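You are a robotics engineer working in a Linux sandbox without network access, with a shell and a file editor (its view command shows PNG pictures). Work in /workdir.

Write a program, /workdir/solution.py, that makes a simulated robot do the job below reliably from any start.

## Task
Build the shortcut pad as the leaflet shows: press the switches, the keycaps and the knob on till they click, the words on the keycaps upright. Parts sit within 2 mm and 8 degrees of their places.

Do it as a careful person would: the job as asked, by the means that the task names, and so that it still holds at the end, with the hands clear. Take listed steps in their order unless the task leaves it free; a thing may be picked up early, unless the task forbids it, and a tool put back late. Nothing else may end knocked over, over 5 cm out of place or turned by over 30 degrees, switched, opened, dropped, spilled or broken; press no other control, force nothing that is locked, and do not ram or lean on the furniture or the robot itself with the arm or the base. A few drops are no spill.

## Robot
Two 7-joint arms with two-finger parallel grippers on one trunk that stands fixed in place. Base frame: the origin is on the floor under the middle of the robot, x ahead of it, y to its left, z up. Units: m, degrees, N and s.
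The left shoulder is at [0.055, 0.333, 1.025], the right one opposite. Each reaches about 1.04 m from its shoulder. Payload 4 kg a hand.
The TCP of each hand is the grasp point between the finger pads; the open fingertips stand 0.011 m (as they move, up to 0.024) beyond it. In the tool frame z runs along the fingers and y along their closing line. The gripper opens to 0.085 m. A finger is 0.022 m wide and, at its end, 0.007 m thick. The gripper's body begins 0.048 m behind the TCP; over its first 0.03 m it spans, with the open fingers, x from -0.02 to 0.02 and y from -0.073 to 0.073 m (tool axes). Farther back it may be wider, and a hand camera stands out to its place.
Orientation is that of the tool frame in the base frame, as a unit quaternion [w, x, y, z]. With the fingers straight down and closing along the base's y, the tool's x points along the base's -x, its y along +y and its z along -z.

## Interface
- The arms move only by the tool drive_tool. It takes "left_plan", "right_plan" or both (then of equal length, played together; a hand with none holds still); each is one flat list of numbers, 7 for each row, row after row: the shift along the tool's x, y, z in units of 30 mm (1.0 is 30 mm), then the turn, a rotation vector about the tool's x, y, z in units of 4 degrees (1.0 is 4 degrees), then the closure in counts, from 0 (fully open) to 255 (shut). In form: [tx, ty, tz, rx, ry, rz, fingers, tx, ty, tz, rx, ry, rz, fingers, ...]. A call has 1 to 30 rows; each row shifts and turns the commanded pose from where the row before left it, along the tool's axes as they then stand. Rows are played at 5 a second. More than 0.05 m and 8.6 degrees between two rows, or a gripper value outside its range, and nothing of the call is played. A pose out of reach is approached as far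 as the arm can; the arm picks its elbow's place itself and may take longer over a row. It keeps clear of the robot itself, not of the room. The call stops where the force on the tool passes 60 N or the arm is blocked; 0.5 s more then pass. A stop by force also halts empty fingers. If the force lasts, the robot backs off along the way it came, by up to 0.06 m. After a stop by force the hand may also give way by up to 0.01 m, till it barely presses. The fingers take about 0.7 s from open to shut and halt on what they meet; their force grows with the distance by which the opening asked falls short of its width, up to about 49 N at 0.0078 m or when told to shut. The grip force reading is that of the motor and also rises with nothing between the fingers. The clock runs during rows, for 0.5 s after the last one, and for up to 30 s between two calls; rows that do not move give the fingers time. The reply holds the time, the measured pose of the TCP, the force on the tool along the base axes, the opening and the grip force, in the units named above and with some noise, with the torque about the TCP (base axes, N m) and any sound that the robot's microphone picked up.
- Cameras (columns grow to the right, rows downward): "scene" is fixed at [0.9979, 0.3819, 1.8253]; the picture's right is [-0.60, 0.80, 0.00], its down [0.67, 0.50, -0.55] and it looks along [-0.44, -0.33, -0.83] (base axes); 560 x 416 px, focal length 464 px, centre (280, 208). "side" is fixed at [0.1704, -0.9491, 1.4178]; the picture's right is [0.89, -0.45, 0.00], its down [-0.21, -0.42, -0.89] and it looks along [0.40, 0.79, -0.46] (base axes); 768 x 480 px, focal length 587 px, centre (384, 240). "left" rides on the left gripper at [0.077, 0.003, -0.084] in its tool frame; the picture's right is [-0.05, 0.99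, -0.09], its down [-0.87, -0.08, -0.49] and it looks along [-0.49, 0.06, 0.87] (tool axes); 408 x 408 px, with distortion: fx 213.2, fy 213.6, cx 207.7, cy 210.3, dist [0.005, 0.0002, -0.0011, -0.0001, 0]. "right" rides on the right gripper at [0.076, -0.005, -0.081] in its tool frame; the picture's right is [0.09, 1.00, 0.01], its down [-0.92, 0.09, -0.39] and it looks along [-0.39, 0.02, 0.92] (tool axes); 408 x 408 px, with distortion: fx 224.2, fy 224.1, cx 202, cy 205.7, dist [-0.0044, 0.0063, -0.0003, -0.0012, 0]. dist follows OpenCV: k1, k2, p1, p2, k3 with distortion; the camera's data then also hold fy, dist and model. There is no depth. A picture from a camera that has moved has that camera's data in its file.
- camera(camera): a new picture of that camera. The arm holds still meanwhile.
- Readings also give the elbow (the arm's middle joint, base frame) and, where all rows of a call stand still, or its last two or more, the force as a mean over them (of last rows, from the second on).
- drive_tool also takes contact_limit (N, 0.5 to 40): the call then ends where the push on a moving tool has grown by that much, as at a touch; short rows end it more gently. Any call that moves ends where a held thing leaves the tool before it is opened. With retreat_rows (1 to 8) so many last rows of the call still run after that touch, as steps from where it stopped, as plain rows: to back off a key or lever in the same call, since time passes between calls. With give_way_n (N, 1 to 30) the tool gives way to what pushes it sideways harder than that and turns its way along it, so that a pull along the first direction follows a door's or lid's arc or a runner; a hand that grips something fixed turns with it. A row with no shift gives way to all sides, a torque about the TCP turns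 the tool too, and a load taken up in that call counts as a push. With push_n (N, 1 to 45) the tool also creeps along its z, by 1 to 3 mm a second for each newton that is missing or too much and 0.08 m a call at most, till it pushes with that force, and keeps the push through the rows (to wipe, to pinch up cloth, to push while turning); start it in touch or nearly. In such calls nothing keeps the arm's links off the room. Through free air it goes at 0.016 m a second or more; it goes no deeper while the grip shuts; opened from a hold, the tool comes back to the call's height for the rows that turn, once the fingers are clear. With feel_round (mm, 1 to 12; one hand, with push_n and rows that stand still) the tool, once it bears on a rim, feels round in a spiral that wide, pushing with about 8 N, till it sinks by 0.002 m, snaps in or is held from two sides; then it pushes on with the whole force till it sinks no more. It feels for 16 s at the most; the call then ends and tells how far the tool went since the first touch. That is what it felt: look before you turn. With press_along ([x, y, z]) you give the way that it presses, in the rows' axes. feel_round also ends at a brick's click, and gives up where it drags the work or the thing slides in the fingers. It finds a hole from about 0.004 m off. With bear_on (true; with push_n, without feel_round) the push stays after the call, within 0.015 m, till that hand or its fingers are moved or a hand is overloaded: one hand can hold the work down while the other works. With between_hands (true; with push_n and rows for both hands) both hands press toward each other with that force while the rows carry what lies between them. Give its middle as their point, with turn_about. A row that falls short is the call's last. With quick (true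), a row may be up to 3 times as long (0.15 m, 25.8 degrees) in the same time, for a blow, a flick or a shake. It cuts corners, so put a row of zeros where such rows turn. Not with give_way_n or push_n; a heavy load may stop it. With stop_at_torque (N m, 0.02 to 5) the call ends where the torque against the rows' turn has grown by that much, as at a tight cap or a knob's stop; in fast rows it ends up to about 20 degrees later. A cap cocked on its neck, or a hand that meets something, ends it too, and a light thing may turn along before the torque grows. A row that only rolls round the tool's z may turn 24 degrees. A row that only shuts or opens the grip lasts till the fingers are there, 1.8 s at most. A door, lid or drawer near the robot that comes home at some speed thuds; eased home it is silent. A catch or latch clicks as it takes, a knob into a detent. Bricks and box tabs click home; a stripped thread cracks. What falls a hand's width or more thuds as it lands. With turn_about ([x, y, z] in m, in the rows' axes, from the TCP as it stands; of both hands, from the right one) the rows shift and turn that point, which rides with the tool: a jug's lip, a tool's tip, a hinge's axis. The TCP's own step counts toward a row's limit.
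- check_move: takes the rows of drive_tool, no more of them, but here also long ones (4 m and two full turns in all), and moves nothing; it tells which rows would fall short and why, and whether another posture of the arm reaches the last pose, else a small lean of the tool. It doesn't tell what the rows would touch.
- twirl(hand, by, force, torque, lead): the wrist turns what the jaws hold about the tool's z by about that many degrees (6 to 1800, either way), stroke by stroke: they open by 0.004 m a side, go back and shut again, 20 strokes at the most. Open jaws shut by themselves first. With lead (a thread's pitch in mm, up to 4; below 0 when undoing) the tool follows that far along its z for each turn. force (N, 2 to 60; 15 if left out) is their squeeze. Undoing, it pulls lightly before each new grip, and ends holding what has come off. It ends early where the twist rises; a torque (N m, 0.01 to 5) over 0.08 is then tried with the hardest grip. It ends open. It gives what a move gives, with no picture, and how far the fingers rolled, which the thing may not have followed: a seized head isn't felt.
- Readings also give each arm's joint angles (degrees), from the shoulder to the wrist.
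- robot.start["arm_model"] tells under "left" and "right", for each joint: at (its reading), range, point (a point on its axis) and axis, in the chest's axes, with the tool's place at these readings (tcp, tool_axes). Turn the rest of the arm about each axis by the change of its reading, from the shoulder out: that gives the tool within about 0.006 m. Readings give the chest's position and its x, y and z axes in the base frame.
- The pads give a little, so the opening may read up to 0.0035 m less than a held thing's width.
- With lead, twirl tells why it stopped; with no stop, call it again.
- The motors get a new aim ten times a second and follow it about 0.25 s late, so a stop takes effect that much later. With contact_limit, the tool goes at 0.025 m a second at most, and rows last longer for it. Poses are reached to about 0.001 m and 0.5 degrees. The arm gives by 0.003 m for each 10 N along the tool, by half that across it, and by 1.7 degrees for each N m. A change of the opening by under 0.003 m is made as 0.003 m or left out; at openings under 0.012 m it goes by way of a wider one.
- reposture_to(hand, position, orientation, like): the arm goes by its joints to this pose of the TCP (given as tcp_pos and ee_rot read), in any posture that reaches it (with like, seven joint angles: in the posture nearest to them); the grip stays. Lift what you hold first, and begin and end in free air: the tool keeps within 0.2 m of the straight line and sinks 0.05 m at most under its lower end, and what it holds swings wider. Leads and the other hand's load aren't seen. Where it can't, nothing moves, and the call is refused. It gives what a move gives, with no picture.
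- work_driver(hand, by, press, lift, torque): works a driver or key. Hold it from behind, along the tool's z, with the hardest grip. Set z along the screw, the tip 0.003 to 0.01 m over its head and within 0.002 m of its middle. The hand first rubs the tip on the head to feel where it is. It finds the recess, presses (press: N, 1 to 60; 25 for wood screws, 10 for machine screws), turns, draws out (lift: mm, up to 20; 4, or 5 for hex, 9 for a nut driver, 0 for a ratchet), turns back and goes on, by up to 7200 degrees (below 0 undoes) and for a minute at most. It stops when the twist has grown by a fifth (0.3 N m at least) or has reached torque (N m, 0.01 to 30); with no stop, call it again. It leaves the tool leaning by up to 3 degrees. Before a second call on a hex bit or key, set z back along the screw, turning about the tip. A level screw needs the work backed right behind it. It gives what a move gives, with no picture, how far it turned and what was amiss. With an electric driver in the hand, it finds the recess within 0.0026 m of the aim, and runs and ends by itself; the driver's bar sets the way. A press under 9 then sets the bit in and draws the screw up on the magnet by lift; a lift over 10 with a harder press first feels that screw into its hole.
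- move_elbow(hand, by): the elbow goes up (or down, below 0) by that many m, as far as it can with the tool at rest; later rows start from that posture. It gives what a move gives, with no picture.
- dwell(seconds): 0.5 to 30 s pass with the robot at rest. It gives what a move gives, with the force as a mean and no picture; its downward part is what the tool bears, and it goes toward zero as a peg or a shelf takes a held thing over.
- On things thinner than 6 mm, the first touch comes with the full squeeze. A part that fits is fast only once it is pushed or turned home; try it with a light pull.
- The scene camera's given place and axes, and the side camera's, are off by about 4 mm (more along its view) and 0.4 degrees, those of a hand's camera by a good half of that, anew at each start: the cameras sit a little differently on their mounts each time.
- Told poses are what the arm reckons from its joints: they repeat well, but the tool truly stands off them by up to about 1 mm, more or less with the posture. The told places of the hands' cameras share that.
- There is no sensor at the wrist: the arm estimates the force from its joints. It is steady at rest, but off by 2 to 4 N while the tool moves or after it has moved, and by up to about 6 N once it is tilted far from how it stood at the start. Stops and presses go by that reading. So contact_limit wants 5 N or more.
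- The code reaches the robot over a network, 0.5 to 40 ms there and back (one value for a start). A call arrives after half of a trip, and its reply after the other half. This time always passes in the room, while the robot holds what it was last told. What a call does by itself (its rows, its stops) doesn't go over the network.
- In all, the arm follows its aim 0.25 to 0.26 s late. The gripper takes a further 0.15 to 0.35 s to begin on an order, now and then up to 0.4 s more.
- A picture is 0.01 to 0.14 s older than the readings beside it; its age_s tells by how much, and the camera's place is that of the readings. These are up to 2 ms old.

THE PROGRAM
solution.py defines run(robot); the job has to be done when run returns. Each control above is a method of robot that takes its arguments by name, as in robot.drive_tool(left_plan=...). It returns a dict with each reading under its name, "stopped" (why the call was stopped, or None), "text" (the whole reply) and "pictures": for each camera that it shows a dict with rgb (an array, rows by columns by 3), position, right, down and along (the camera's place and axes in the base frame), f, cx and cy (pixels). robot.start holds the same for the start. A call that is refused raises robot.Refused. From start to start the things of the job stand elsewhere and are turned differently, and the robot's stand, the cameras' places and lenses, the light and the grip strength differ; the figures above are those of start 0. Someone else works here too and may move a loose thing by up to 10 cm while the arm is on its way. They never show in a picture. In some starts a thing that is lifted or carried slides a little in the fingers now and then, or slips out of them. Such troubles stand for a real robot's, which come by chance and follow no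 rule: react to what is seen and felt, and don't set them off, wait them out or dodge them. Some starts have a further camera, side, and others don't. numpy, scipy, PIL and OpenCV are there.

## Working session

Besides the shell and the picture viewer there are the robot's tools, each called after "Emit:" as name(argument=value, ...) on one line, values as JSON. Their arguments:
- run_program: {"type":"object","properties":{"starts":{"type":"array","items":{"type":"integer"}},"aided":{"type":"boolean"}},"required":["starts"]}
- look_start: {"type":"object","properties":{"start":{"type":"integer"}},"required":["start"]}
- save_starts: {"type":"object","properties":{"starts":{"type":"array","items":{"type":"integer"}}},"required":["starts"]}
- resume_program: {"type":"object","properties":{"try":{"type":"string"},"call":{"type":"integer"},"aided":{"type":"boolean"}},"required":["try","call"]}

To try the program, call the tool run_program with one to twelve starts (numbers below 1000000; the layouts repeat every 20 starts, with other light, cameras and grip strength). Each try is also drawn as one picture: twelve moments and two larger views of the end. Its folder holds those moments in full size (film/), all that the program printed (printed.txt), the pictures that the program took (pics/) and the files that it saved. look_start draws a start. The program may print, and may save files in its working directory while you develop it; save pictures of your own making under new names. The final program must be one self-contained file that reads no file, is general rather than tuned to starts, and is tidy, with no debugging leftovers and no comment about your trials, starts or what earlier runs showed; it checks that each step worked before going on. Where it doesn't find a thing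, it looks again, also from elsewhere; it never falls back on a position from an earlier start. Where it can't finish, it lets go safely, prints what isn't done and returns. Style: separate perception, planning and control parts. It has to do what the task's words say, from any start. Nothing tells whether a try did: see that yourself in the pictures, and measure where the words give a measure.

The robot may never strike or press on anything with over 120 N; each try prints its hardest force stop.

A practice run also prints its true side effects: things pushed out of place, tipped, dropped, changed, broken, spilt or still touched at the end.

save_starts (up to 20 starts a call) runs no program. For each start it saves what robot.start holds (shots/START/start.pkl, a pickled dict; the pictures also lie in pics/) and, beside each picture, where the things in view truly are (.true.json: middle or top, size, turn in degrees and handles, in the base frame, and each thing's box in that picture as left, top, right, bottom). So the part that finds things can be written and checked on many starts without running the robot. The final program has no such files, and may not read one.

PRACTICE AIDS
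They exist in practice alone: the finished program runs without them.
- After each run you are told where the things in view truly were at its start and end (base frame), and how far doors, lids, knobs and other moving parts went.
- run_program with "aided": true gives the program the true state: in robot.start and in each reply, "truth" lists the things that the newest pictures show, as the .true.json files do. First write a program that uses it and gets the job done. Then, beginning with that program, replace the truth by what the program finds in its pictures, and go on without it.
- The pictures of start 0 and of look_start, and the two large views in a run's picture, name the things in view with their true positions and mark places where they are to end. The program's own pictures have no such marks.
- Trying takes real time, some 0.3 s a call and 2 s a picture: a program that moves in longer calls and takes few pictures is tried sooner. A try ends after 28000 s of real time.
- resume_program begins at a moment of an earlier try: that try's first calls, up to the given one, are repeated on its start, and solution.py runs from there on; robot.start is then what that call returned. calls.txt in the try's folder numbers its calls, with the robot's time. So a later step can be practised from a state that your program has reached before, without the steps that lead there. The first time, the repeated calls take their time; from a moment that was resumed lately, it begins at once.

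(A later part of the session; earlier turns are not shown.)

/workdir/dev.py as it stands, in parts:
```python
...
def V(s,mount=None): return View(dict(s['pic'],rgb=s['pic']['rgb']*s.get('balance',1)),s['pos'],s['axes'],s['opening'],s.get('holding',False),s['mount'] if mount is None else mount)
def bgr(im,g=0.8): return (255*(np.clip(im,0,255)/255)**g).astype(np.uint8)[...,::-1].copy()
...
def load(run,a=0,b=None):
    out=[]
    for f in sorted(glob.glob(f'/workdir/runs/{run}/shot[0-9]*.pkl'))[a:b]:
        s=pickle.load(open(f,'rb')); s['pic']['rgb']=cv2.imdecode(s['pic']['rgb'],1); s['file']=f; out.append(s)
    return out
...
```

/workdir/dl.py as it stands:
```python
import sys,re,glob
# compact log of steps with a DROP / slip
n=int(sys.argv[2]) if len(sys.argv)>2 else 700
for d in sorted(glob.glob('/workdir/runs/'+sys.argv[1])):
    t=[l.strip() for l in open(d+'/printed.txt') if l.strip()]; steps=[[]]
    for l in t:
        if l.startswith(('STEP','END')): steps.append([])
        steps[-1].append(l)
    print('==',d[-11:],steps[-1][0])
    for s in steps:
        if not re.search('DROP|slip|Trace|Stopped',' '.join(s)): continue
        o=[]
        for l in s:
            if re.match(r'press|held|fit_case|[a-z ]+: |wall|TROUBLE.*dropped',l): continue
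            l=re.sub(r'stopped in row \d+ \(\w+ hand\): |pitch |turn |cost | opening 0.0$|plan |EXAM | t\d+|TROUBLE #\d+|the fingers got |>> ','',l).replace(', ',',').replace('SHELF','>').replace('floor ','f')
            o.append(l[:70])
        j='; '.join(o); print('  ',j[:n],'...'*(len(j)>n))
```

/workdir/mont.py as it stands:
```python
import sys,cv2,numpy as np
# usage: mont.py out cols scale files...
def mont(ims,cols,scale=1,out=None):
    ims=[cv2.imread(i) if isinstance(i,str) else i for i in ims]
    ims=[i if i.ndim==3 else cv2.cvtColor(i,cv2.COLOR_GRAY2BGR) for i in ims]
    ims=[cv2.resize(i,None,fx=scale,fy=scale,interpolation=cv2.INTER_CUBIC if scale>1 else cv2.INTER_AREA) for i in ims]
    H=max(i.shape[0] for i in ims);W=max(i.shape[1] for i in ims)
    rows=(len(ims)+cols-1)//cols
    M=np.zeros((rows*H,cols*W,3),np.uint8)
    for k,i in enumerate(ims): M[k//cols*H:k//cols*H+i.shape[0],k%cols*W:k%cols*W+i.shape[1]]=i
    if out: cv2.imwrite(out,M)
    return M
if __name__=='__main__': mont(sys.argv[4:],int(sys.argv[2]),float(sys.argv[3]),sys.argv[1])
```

Emit:
run_program(starts=[41,55,56,58,59,60], aided=true)

```text
start 41: the program ran to its end; ended at 811 s after 524 calls; force stops 0; side effects: none; picture: runs/026_start41/film.png
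truly, at the start (base frame, m): shortcut pad case middle [0.647, 0.02, 0.866], turned -67.0 degrees; key switch middle [0.711, -0.162, 0.863], turned -173.0 degrees; key switch middle [0.727, -0.195, 0.863], turned 7.0 degrees; key switch middle [0.723, -0.261, 0.863], turned 14.0 degrees; key switch middle [0.654, -0.171, 0.863], turned -173.0 degrees; key switch middle [0.67, -0.224, 0.863], turned -23.0 degrees; key switch middle [0.664, -0.262, 0.863], turned -25.0 degrees; blue keycap middle [0.539, 0.235, 0.859], turned 117.0 degrees; green keycap middle [0.509, 0.332, 0.859], turned -119.0 degrees; yellow keycap middle [0.558, 0.29, 0.859], turned 82.0 degrees; white keycap middle [0.582, 0.32, 0.859], turned -133.0 degrees; red keycap middle [0.579, 0.246, 0.859], turned 155.0 degrees; purple keycap middle [0.524, 0.268, 0.859], turned -26.0 degrees; volume knob middle [0.57, 0.196, 0.862], turned 63.0 degrees; keycap tray middle [0.559, 0.247, 0.864], turned -72.0 degrees
truly, at the end (base frame, m): shortcut pad case middle [0.646, 0.018, 0.866], turned -66.0 degrees; key switch middle [0.668, 0.013, 0.873], turned 114.0 degrees; key switch middle [0.604, 0.065, 0.873], turned 24.0 degrees; key switch middle [0.635, -0.002, 0.873], turned -155.0 degrees; key switch middle [0.638, 0.081, 0.873], turned -156.0 degrees; key switch middle [0.653, 0.047, 0.873], turned -65.0 degrees; key switch middle [0.619, 0.032, 0.873], turned -155.0 degrees; blue keycap middle [0.638, 0.081, 0.883], turned -66.0 degrees; green keycap middle [0.653, 0.047, 0.883], turned -66.0 degrees; yellow keycap middle [0.668, 0.013, 0.883], turned -66.0 degrees; white keycap middle [0.604, 0.065, 0.883], turned -66.0 degrees; red keycap middle [0.619, 0.032, 0.883], turned -66.0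 degrees; purple keycap middle [0.635, -0.002, 0.883], turned -66.0 degrees; volume knob middle [0.67, -0.036, 0.881], turned 61.0 degrees; keycap tray middle [0.559, 0.247, 0.864], turned -72.0 degrees

start 55: the program ran to its end; ended at 1707 s after 1214 calls; force stops 1, the hardest at 60 N; side effects: none; picture: runs/026_start55/film.png
truly, at the start (base frame, m): shortcut pad case middle [0.613, -0.202, 0.88], turned -118.0 degrees; key switch middle [0.565, -0.384, 0.877], turned 168.0 degrees; key switch middle [0.591, -0.421, 0.877], turned -69.0 degrees; key switch middle [0.543, -0.469, 0.877], turned -42.0 degrees; key switch middle [0.511, -0.363, 0.877], turned -40.0 degrees; key switch middle [0.529, -0.392, 0.877], turned -54.0 degrees; key switch middle [0.494, -0.451, 0.877], turned 115.0 degrees; blue keycap middle [0.662, 0.094, 0.874], turned 11.0 degrees; green keycap middle [0.624, 0.084, 0.874], turned 13.0 degrees; yellow keycap middle [0.672, 0.044, 0.874], turned -84.0 degrees; white keycap middle [0.607, 0.011, 0.874], turned -160.0 degrees; red keycap middle [0.644, 0.128, 0.874], turned -149.0 degrees; purple keycap middle [0.642, 0.022, 0.874], turned 30.0 degrees; volume knob middle [0.6, -0.041, 0.877], turned 149.0 degrees; switch tray middle [0.552, -0.414, 0.88], turned -106.0 degrees; keycap tray middle [0.635, 0.037, 0.879], turned -114.0 degrees
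truly, at the end (base frame, m): shortcut pad case middle [0.613, -0.202, 0.88], turned -118.0 degrees; key switch middle [0.59, -0.205, 0.887], turned 61.0 degrees; key switch middle [0.658, -0.158, 0.887], turned -118.0 degrees; key switch middle [0.608, -0.173, 0.887], turned -119.0 degrees; key switch middle [0.623, -0.223, 0.887], turned -29.0 degrees; key switch middle [0.64, -0.19, 0.887], turned 152.0 degrees; key switch middle [0.625, -0.14, 0.887], turned -118.0 degrees; blue keycap middle [0.658, -0.158, 0.898], turned -119.0 degrees; green keycap middle [0.64, -0.19, 0.898], turned -118.0 degrees; yellow keycap middle [0.623, -0.223, 0.898], turned -119.0 degrees; white keycap middle [0.625, -0.14, 0.898], turned -119.0 degrees; red keycap middle [0.608, -0.173, 0.898], turned -118.0 degrees; purple keycap middle [0.59, -0.205, 0.898], turned -118.0 degrees; volume knob middle [0.585, -0.255, 0.895], turned 145.0 degrees; switch tray middle [0.519, -0.415, 0.88], turned -127.0 degrees; shortcut pad leaflet middle [0.471, -0.746, 1.003], turned -103.0 degrees

start 56: the program ran to its end; ended at 987 s after 698 calls; force stops 0; side effects: none; picture: runs/026_start56/film.png
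truly, at the start (base frame, m): shortcut pad case middle [0.644, 0.067, 0.872], turned -85.0 degrees; key switch middle [0.663, -0.1, 0.869], turned -85.0 degrees; key switch middle [0.667, -0.149, 0.869], turned -85.0 degrees; key switch middle [0.671, -0.198, 0.869], turned -85.0 degrees; key switch middle [0.612, -0.104, 0.869], turned -85.0 degrees; key switch middle [0.617, -0.153, 0.869], turned -85.0 degrees; key switch middle [0.621, -0.202, 0.869], turned -85.0 degrees; blue keycap middle [0.573, 0.32, 0.866], turned -77.0 degrees; green keycap middle [0.611, 0.377, 0.866], turned -77.0 degrees; yellow keycap middle [0.583, 0.274, 0.866], turned -77.0 degrees; white keycap middle [0.632, 0.286, 0.866], turned -77.0 degrees; red keycap middle [0.622, 0.332, 0.866], turned -77.0 degrees; purple keycap middle [0.562, 0.366, 0.866], turned -77.0 degrees; volume knob middle [0.621, 0.23, 0.869], turned -77.0 degrees; switch tray middle [0.644, -0.151, 0.871], turned -85.0 degrees
truly, at the end (base frame, m): shortcut pad case middle [0.645, 0.066, 0.872], turned -85.0 degrees; key switch middle [0.661, 0.09, 0.879], turned 94.0 degrees; key switch middle [0.664, 0.053, 0.879], turned -85.0 degrees; key switch middle [0.622, 0.124, 0.879], turned 5.0 degrees; key switch middle [0.659, 0.127, 0.879], turned -85.0 degrees; key switch middle [0.625, 0.087, 0.879], turned -85.0 degrees; key switch middle [0.628, 0.05, 0.879], turned 94.0 degrees; blue keycap middle [0.659, 0.127, 0.889], turned -85.0 degrees; green keycap middle [0.661, 0.09, 0.889], turned -86.0 degrees; yellow keycap middle [0.664, 0.053, 0.889], turned -85.0 degrees; white keycap middle [0.622, 0.124, 0.889], turned -86.0 degrees; red keycap middle [0.625, 0.087, 0.889], turned -85.0 degrees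; purple keycap middle [0.628, 0.05, 0.889], turned -86.0 degrees; volume knob middle [0.65, 0.006, 0.887], turned 20.0 degrees; shortcut pad leaflet middle [0.66, -0.489, 0.995], turned -84.0 degrees

start 58: the program ran to its end; ended at 1207 s after 830 calls; force stops 0; side effects: none; picture: runs/026_start58/film.png
truly, at the start (base frame, m): shortcut pad case middle [0.544, -0.004, 0.867], turned -76.0 degrees; key switch middle [0.613, -0.16, 0.864], turned -133.0 degrees; key switch middle [0.624, -0.195, 0.864], turned -11.0 degrees; key switch middle [0.634, -0.25, 0.864], turned -87.0 degrees; key switch middle [0.561, -0.168, 0.864], turned 82.0 degrees; key switch middle [0.545, -0.201, 0.864], turned 25.0 degrees; key switch middle [0.576, -0.258, 0.864], turned -157.0 degrees; blue keycap middle [0.471, 0.267, 0.861], turned -123.0 degrees; green keycap middle [0.537, 0.343, 0.861], turned 124.0 degrees; yellow keycap middle [0.489, 0.313, 0.861], turned -57.0 degrees; white keycap middle [0.541, 0.285, 0.861], turned -171.0 degrees; red keycap middle [0.537, 0.245, 0.861], turned 111.0 degrees; purple keycap middle [0.475, 0.22, 0.861], turned -54.0 degrees; volume knob middle [0.509, 0.171, 0.864], turned -45.0 degrees; keycap tray middle [0.512, 0.254, 0.866], turned -85.0 degrees; switch tray middle [0.589, -0.21, 0.866], turned -91.0 degrees
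truly, at the end (base frame, m): shortcut pad case middle [0.553, -0.011, 0.867], turned -76.0 degrees; key switch middle [0.521, 0.043, 0.874], turned -76.0 degrees; key switch middle [0.53, 0.007, 0.874], turned 104.0 degrees; key switch middle [0.566, 0.016, 0.874], turned -77.0 degrees; key switch middle [0.557, 0.052, 0.874], turned -76.0 degrees; key switch middle [0.574, -0.02, 0.874], turned 14.0 degrees; key switch middle [0.538, -0.029, 0.874], turned -166.0 degrees; blue keycap middle [0.557, 0.052, 0.885], turned -77.0 degrees; green keycap middle [0.566, 0.016, 0.885], turned -76.0 degrees; yellow keycap middle [0.574, -0.02, 0.885], turned -77.0 degrees; white keycap middle [0.521, 0.043, 0.885], turned -76.0 degrees; red keycap middle [0.53, 0.007, 0.885], turned -77.0 degrees; purple keycap middle [0.538, -0.029, 0.885], turned -76.0 degrees; volume knob middle [0.567, -0.069, 0.882], turned -91.0 degrees; keycap tray middle [0.512, 0.254, 0.866], turned -85.0 degrees; shortcut pad leaflet middle [0.641, -0.551, 0.987], turned -79.0 degrees

start 59: the program ran to its end; ended at 1499 s after 1130 calls; force stops 0; side effects: none; picture: runs/026_start59/film.png
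truly, at the start (base frame, m): shortcut pad case middle [0.591, -0.053, 0.87], turned -108.0 degrees; key switch middle [0.615, -0.201, 0.867], turned -44.0 degrees; key switch middle [0.575, -0.292, 0.867], turned -141.0 degrees; key switch middle [0.585, -0.343, 0.867], turned -62.0 degrees; key switch middle [0.548, -0.208, 0.867], turned -27.0 degrees; key switch middle [0.545, -0.254, 0.867], turned -62.0 degrees; key switch middle [0.519, -0.322, 0.867], turned -121.0 degrees; blue keycap middle [0.63, 0.172, 0.863], turned -155.0 degrees; green keycap middle [0.641, 0.287, 0.863], turned 140.0 degrees; yellow keycap middle [0.565, 0.18, 0.863], turned 161.0 degrees; white keycap middle [0.54, 0.287, 0.863], turned 176.0 degrees; red keycap middle [0.633, 0.247, 0.863], turned -136.0 degrees; purple keycap middle [0.579, 0.225, 0.863], turned 174.0 degrees; volume knob middle [0.617, 0.114, 0.866], turned 52.0 degrees; switch tray middle [0.572, -0.27, 0.87], turned -103.0 degrees
truly, at the end (base frame, m): shortcut pad case middle [0.533, -0.031, 0.87], turned -108.0 degrees; key switch middle [0.534, 0.032, 0.877], turned 161.0 degrees; key switch middle [0.557, -0.015, 0.877], turned 72.0 degrees; key switch middle [0.511, -0.039, 0.877], turned 72.0 degrees; key switch middle [0.546, -0.05, 0.877], turned 72.0 degrees; key switch middle [0.569, 0.02, 0.877], turned -18.0 degrees; key switch middle [0.522, -0.003, 0.877], turned -108.0 degrees; blue keycap middle [0.569, 0.02, 0.887], turned -109.0 degrees; green keycap middle [0.557, -0.015, 0.887], turned -109.0 degrees; yellow keycap middle [0.546, -0.05, 0.887], turned -108.0 degrees; white keycap middle [0.534, 0.032, 0.887], turned -108.0 degrees; red keycap middle [0.522, -0.003, 0.887], turned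 -108.0 degrees; purple keycap middle [0.511, -0.039, 0.887], turned -108.0 degrees; volume knob middle [0.655, 0.186, 0.871], turned -152.0 degrees; shortcut pad leaflet middle [0.527, -0.603, 0.985], turned -96.0 degrees; switch tray middle [0.572, -0.27, 0.87], turned -103.0 degrees

start 60: the program ran to its end; ended at 1171 s after 781 calls; force stops 0; side effects: none; picture: runs/026_start60/film.png
truly, at the start (base frame, m): shortcut pad case middle [0.582, 0.119, 0.875], turned -79.0 degrees; key switch middle [0.66, -0.029, 0.872], turned -116.0 degrees; key switch middle [0.65, -0.086, 0.872], turned -177.0 degrees; key switch middle [0.677, -0.125, 0.872], turned -42.0 degrees; key switch middle [0.612, -0.074, 0.872], turned -35.0 degrees; key switch middle [0.586, -0.099, 0.872], turned -81.0 degrees; key switch middle [0.622, -0.155, 0.872], turned -106.0 degrees; blue keycap middle [0.566, 0.458, 0.869], turned -102.0 degrees; green keycap middle [0.631, 0.371, 0.869], turned 143.0 degrees; yellow keycap middle [0.567, 0.397, 0.869], turned -88.0 degrees; white keycap middle [0.582, 0.361, 0.869], turned -41.0 degrees; red keycap middle [0.621, 0.423, 0.869], turned 100.0 degrees; purple keycap middle [0.538, 0.426, 0.869], turned 147.0 degrees; volume knob middle [0.613, 0.329, 0.872], turned 114.0 degrees; shortcut pad leaflet middle [0.679, -0.429, 1.001], turned -83.0 degrees; keycap tray middle [0.599, 0.391, 0.874], turned -64.0 degrees
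truly, at the end (base frame, m): shortcut pad case middle [0.595, 0.114, 0.875], turned -80.0 degrees; key switch middle [0.616, 0.103, 0.882], turned -80.0 degrees; key switch middle [0.603, 0.176, 0.882], turned 100.0 degrees; key switch middle [0.566, 0.17, 0.882], turned 10.0 degrees; key switch middle [0.609, 0.14, 0.882], turned 9.0 degrees; key switch middle [0.573, 0.133, 0.882], turned 99.0 degrees; key switch middle [0.579, 0.097, 0.882], turned 100.0 degrees; blue keycap middle [0.603, 0.176, 0.893], turned -80.0 degrees; green keycap middle [0.609, 0.14, 0.893], turned -80.0 degrees; yellow keycap middle [0.616, 0.103, 0.893], turned -80.0 degrees; white keycap middle [0.566, 0.17, 0.893], turned -80.0 degrees; red keycap middle [0.573, 0.133, 0.893], turned -79.0 degrees; purple keycap middle [0.579, 0.097, 0.893], turned -81.0 degrees; volume knob middle [0.606, 0.055, 0.89], turned -175.0 degrees; shortcut pad leaflet middle [0.679, -0.429, 1.001], turned -83.0 degrees; keycap tray middle [0.599, 0.39, 0.874], turned -64.0 degrees
```

```bash
cd /workdir; grep -c DROP runs/026*/printed.txt; grep -h -i 'leant\|thud' runs/026*/printed.txt | head; python3 dl.py '026*55' 1500; python3 dl.py '026*59' 1800 | tail -1
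```

```text
runs/026_start41/printed.txt:2
runs/026_start55/printed.txt:6
runs/026_start56/printed.txt:4
runs/026_start58/printed.txt:5
runs/026_start59/printed.txt:4
runs/026_start60/printed.txt:6
== 026_start55 END pics 350 real 2525
   STEP switch #15; R 0 270 seat f4.5 0.4+0.1; DROP at [92,13,24]; #21 0.85 [103,52,-9] 90; #26 0.89 [102,52,-12] 96 0.86 [103,52,-10] 90; R -24 315 > end 42 f0.2 7.1+1.9; #32 0.94 [61,28,7] 0 0.66 [55,34,10] 90; R 0 270 seat f20.0 0.1+0.0 
   STEP switch #39; R -8 0 seat f4.5 0.6+0.3; DROP at [-63,-19,26]; #45 0.81 [-59,-20,9] 93 0.65 [-128,-75,-10] 147; R 0 225 > f19.6 12.3+0.0; grip 18.9 of 18.8 high 1.0/7.0;  no good grip; #51 0.81 [-58,-21,9] 91 0.66 [-129,-75,-11] 155; R 0 225 > f19.7 13.1+0.0; #57 0.84 [49,30,8] 101 0.67 [-20,28,12] 79; R 42 225 > end -35 f19.8 4.8+0.0; #63 0.91 [60,36,8] 0 0.73 [67,42,11] 82; R 0 0 seat f20.0 0.1+0.0 
   STEP switch #70; R 0 270 seat f4.5 0.1+0.0;  the part slipped in the fingers; #76 0.81 [124,-31,-11] 101 0.70 [-57,-9,12] 78; #81 0.88 [124,-31,-9] 100 0.87 [124,-31,-9] 100; R -35 315 > end 42 f2.7 5.3+0.6; t468 contact; grip 3.6 of 21.2 high 9.0/3.0;  no good grip; #87 0.92 [117,-30,-10] 90; R -24 270 > f2.6 11.6+1.1; t499 contact; t500 the held thing left the tool; grip 0.0 of 20.5 high 7.6/3.0;  no good grip; #93 0.94 [126,-19,-12] 0 0.61 [15,-18,7] 170; R 0 315 > f2.0 1.1+0.5; t530 contact; grip 0.0 of 20.5 high 13.6/7.0; t533 the held thing left the tool;  no good grip; #99 0.93 [126,-19,-13] 0 0.79 [130,-11,-6] 89; R 0 315 > f1.5 1.1+0.0; t557 contact; grip 0.0 of 20.5 high 14.1/7.0; t561 the held thing left the tool;  no good grip; #105 0.97 [126,-20,-12] 3 0.62 [25,20,10] 63; R 0 315 > f1.2 4.6+0.1; t586 contact; grip 0.0 of 25.4 high 13.9/7.0; t590 the held thing left the tool;  no good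 grip; #111 0.93 [123,-20,-13] 0; R -12 315 > f1.4 1.4+0.6; t616 contact; t617 the force on the tool passed its limit at 60 N (the readings are ; grip 0.0 of 20.5 high 11.9/5.0;  no good grip; #117 0.94 [122,-28,-11] 0 0.69 [24,20,10] 59; R 0 315 > f2.7 1.1+0.0; t644 contact; grip 0.0 of 20.5 high 12.8/7.0; t648 the held thing left the tool;  no good grip; #123 0.93 [122,-27,-13] 0 0.61 [16,-18,7] 167; R -12 315 > f0.9 1.4+0.0; t673 contact; grip 0.0 of 20.5 high 12.2/5.0;  no good grip; #129 0.95 [124,-24,-12] 3 0.91 [124,-24,-13] 0; R 0 315 > end 3 f1.8 1.7+0.0; #135 0.96 [56,32,7]  ...
   STEP blue keycap #139; survey left False; R 23 270 seat f4.5 2.8+1.9; R 23 270 seat f4.5 2.5+2.0; DROP at [-102,1,25]; #161 0.92 [-107,-3,-8] 90; R 24 270 > f2.3 14.2+1.2; #167 0.97 [56,33,11] 88 0.80 [143,-28,-5] 62; R 42 225 > end -35 f20.9 5.0+0.0; #173 0.95 [57,33,7] 0 0.80 [142,-28,-5] 64; R 0 0 seat f20.0 0.2+0.0 
   STEP green keycap #177; R 8 180 seat f4.5 0.5+0.0; DROP at [-201,-89,29]; #183 0.93 [-219,-102,-10] 0 0.93 [-219,-102,-10] 0; #188 0.93 [-219,-102,-9] 0; R 8 270 seat f4.5 1.4+0.1 
   STEP purple keycap #201; R 8 180 seat f4.5 0.4+0.0; DROP at [-54,-34,29]; #207 0.87 [-36,-111,-10] 40 0.86 [-37,-110,-9] 37; #212 0.92 [-36,-111,-14] 0 0.92 [-36,-111,-14] 0; R 0 0 seat f0.0 0.1+0.0 
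   STEP knob #216; R 0 270 seat f4.5 0.1+0.0; DROP at [-104,-72,28]; #222 0.71 [-65,-22,32] 68 0.66 [-63,-11,35] 98; #227 0.66 [-43,1,18] 60 0.60 [-63,-18,28] 9; #232 0.79 [-185,-43,-1] 90 0.76 [-185,-43,-2] 90; #237 0.81 [-185,-43,-3] 90 0.81 [-185,-43,-3] 89; L 35 45 > end -35 f4.4 8.7+1.2; #244 0.72 [-183,-37,-7] 157 0.71 [-187,-34,-7] 89; #249 0.62 [-65,-19,31] 69; #254 0.76 [-186,-43,-2] 90 0.76 [-186,-43,-2] 90; #259 0.87 [-179,-36,-5] 66 0.84 [-178,-36,-5] 114; #264; #269 0.76 [-187,-43,-7] 90 0.75 [-184,-37,-4] 62; #274 0.63 [-84,-33,15] 113; nothing at [0.612 0.012 0.884] #275; survey left False; nothing at [ 0.667 -0.02   0.884] #284;  the knob is not to be found; #290 0.61 [-63,-20,32] 90 0.61 [-43,-1,16] 51; #295 0.61 [-58,-17,27] 0; #300 0.65 [-62,-19,31] 90; #305 0.78 [-186,-42,-1] 90 0.69 [-185,-40,-8] 5; #310 0.82 [-186,-42,-2] 90 0.81 [-186,-42,-2] 90; L 35 45 > end -35 f5.9 8.7+1.2; t1493 contact; grip 0.0 of 31.4 high 14.8/3.0; t1497 the held thing left the tool;  no good grip; #316 0.80 [-71,-22,27] 74 0.77 [-184,-37,-7] 86; #321 0.62 [-62,-20,30] 81 0.60 [-98,-29,-6] 71; R 0 315 > f-0.2 10.8+1.2; #328 0.77 [-186,-35,-3] 106 0.77 [-182,-40,-5] 87; R 42 225 > end -35 f2.9 5.2+0.3; #334 0.81 [51,27,15] 94 0.71 [-3,37,12] 90; R 0 315 > f21.8 10.3+0.0; #340 0.89 [51,29,14] 92 0.73 [26,37,12] 88; R 42 225 > end -35 f21.5 3.9+0.0; #346 0.86 [57,33,9] 6 0.74 [-21,37,12] 88; R 0 270 seat f20.0 0.1+0.0; ALERT misfit #349 [1.5 0. ]; All the parts are pressed on. 
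   STEP knob #129; L 0 270 seat f4.5 0.1+0.0; DROP at [-119,28,29]; #135 0.64 [-61,-5,25] 100 0.63 [-1,-1,14] 90; #140 0.65 [-86,-29,14] 125; #145 0.74 [-120,-4,-12] 0 0.66 [-55,37,13] 90; #150; #155 0.66 [-58,38,12] 90 0.61 [-45,37,13] 90; #160 0.71 [-80,37,11] 100 0.71 [-77,40,14] 105; #165 0.63 [-60,37,12] 90; #170 0.67 [-60,-21,30] 86 0.65 [-120,-6,-9] 0; #175 0.70 [-60,-19,31] 87 0.64 [-60,-18,27] 0; nothing at [0.546 0.282 0.874] #176; nothing at [0.627 0.099 0.874] #177; nothing at [ 0.555 -0.039  0.89 ] #178; nothing at [0.584 0.222 0.874] #179; nothing at [0.648 0.286 0.874] #180; survey left False; nothing at [0.654 0.186 0.874] #189; nothing at [0.667 0.165 0.874] #190;  the knob is not to be found; #196 0.63 [-3,-2,19] 90 0.61 [-62,-16,32] 106; #201 0.61 [-6,1,15] 70 0.60 [-7,1,17] 60; #206 0.68 [-61,-15,31] 93 0.61 [-61,-15,27] 0; L -35 225 > end 42 f37.5 4.0+0.0; grip 0.0 of 31.3 high 0.6/7.0;  no good grip; #212 0.66 [-60,-14,28] 4 0.60 [-55,37,18] 89; #217 0.65 [-57,38,12] 90 0.62 [-43,38,12] 90; #222 0.62 [-57,-5,28] 0 0.61 [-54,-5,27] 90; #227 0.69 [-68,-17,26] 63 0.63 [-82,21,14] 104; #232; #237 0.68 [-48,-11,24] 63 0.67 [-39,2,14] 89; #242 0.61 [-23,27,31] 92 0.61 [-43,0,15] 58; #247; #252 0.62 [-33,20,41] 71; #257 0.64 [-18,37,12] 90 0.63 [-1,37,13] 87; #262 0.68 [-55,38,13] 89 0.67 [-55,38,13] 90; L 0 45 > f20.1 11.0+0.0; grip 0.0 of 31.4 high 0.3/7.0;  no good grip; #268 0.68 [-63,-14,34] 109 0.68 [41,-28,14] 106; #273 0.69 [-60,-16,31] 89; L 42 135 > end -35 f38.3 4.2+0.0; grip 0.0 of 31.4 high 0.2/5.0;  no good grip; #279 0.60 [-41,0,16] 60; #284; #289 0.68 [-68,-17,27] 115 0.63 [-60,-10,25] 48; #294 0.69 [-60,-15,29] 90 0.62 [-62,-15,30] 13; L 42 135 > end -35 f36.8 5.3+0.0; grip 0.0 of 31.4 high 1.0/3.0;  no good grip; #300 0.65 [-59,-16,32] 91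 0 ...
```

```bash
cd /workdir && python3 t_r.py 026_55:81:124,-31 026_55:87:117,-30 026_55:93:126,-19 026_55:111:123,-20 026_55:123:122,-27 && python3 -c "
from dev import *
z=cv2.imread('/tmp/z.png'); z=cv2.resize(z,None,fx=1224/z.shape[1],fy=1224/z.shape[1])
cv2.imwrite('/tmp/z.png',np.vstack([z,np.hstack([bgr(V(load('026_start55',n,n+1)[0]).rgb) for n in (77,89,119)])]))"; sed -n '/t616/,/t648/p' runs/026_start55/printed.txt | head -4 | cut -c1-250
```

```text
026_55:81:124,-31 0.89 tilt 97 R -35 > 42 turn 315 cost 5.8+0.8 open 23 lee 3.0 t 2.6 1.7
026_55:87:117,-30 0.96 tilt 100 R -24 > -24 turn 270 cost 11.2+1.2 open 23 lee 5.0 t 2.6 1.7
026_55:93:126,-19 0.94 tilt 7 R 0 > 7 turn 315 cost 1.3+0.1 open 23 lee 5.0 t 3.0 1.7
026_55:111:123,-20 0.96 tilt 3 R 0 > -1 turn 315 cost 1.8+0.0 open 24 lee 7.0 t 2.5 1.7
026_55:123:122,-27 0.94 tilt 0 R 0 > 0 turn 315 cost 1.1+0.0 open 23 lee 7.0 t 2.9 1.7
     >> t616 stopped in row 3 (right hand): contact
     >> t617 stopped in row 1 (right hand): the force on the tool passed its limit at 60 N (the readings are from after the stop)
   grip 0.0 of 20.5 high 11.9/5.0
  TROUBLE #111 t619 the fingers got no good grip
```

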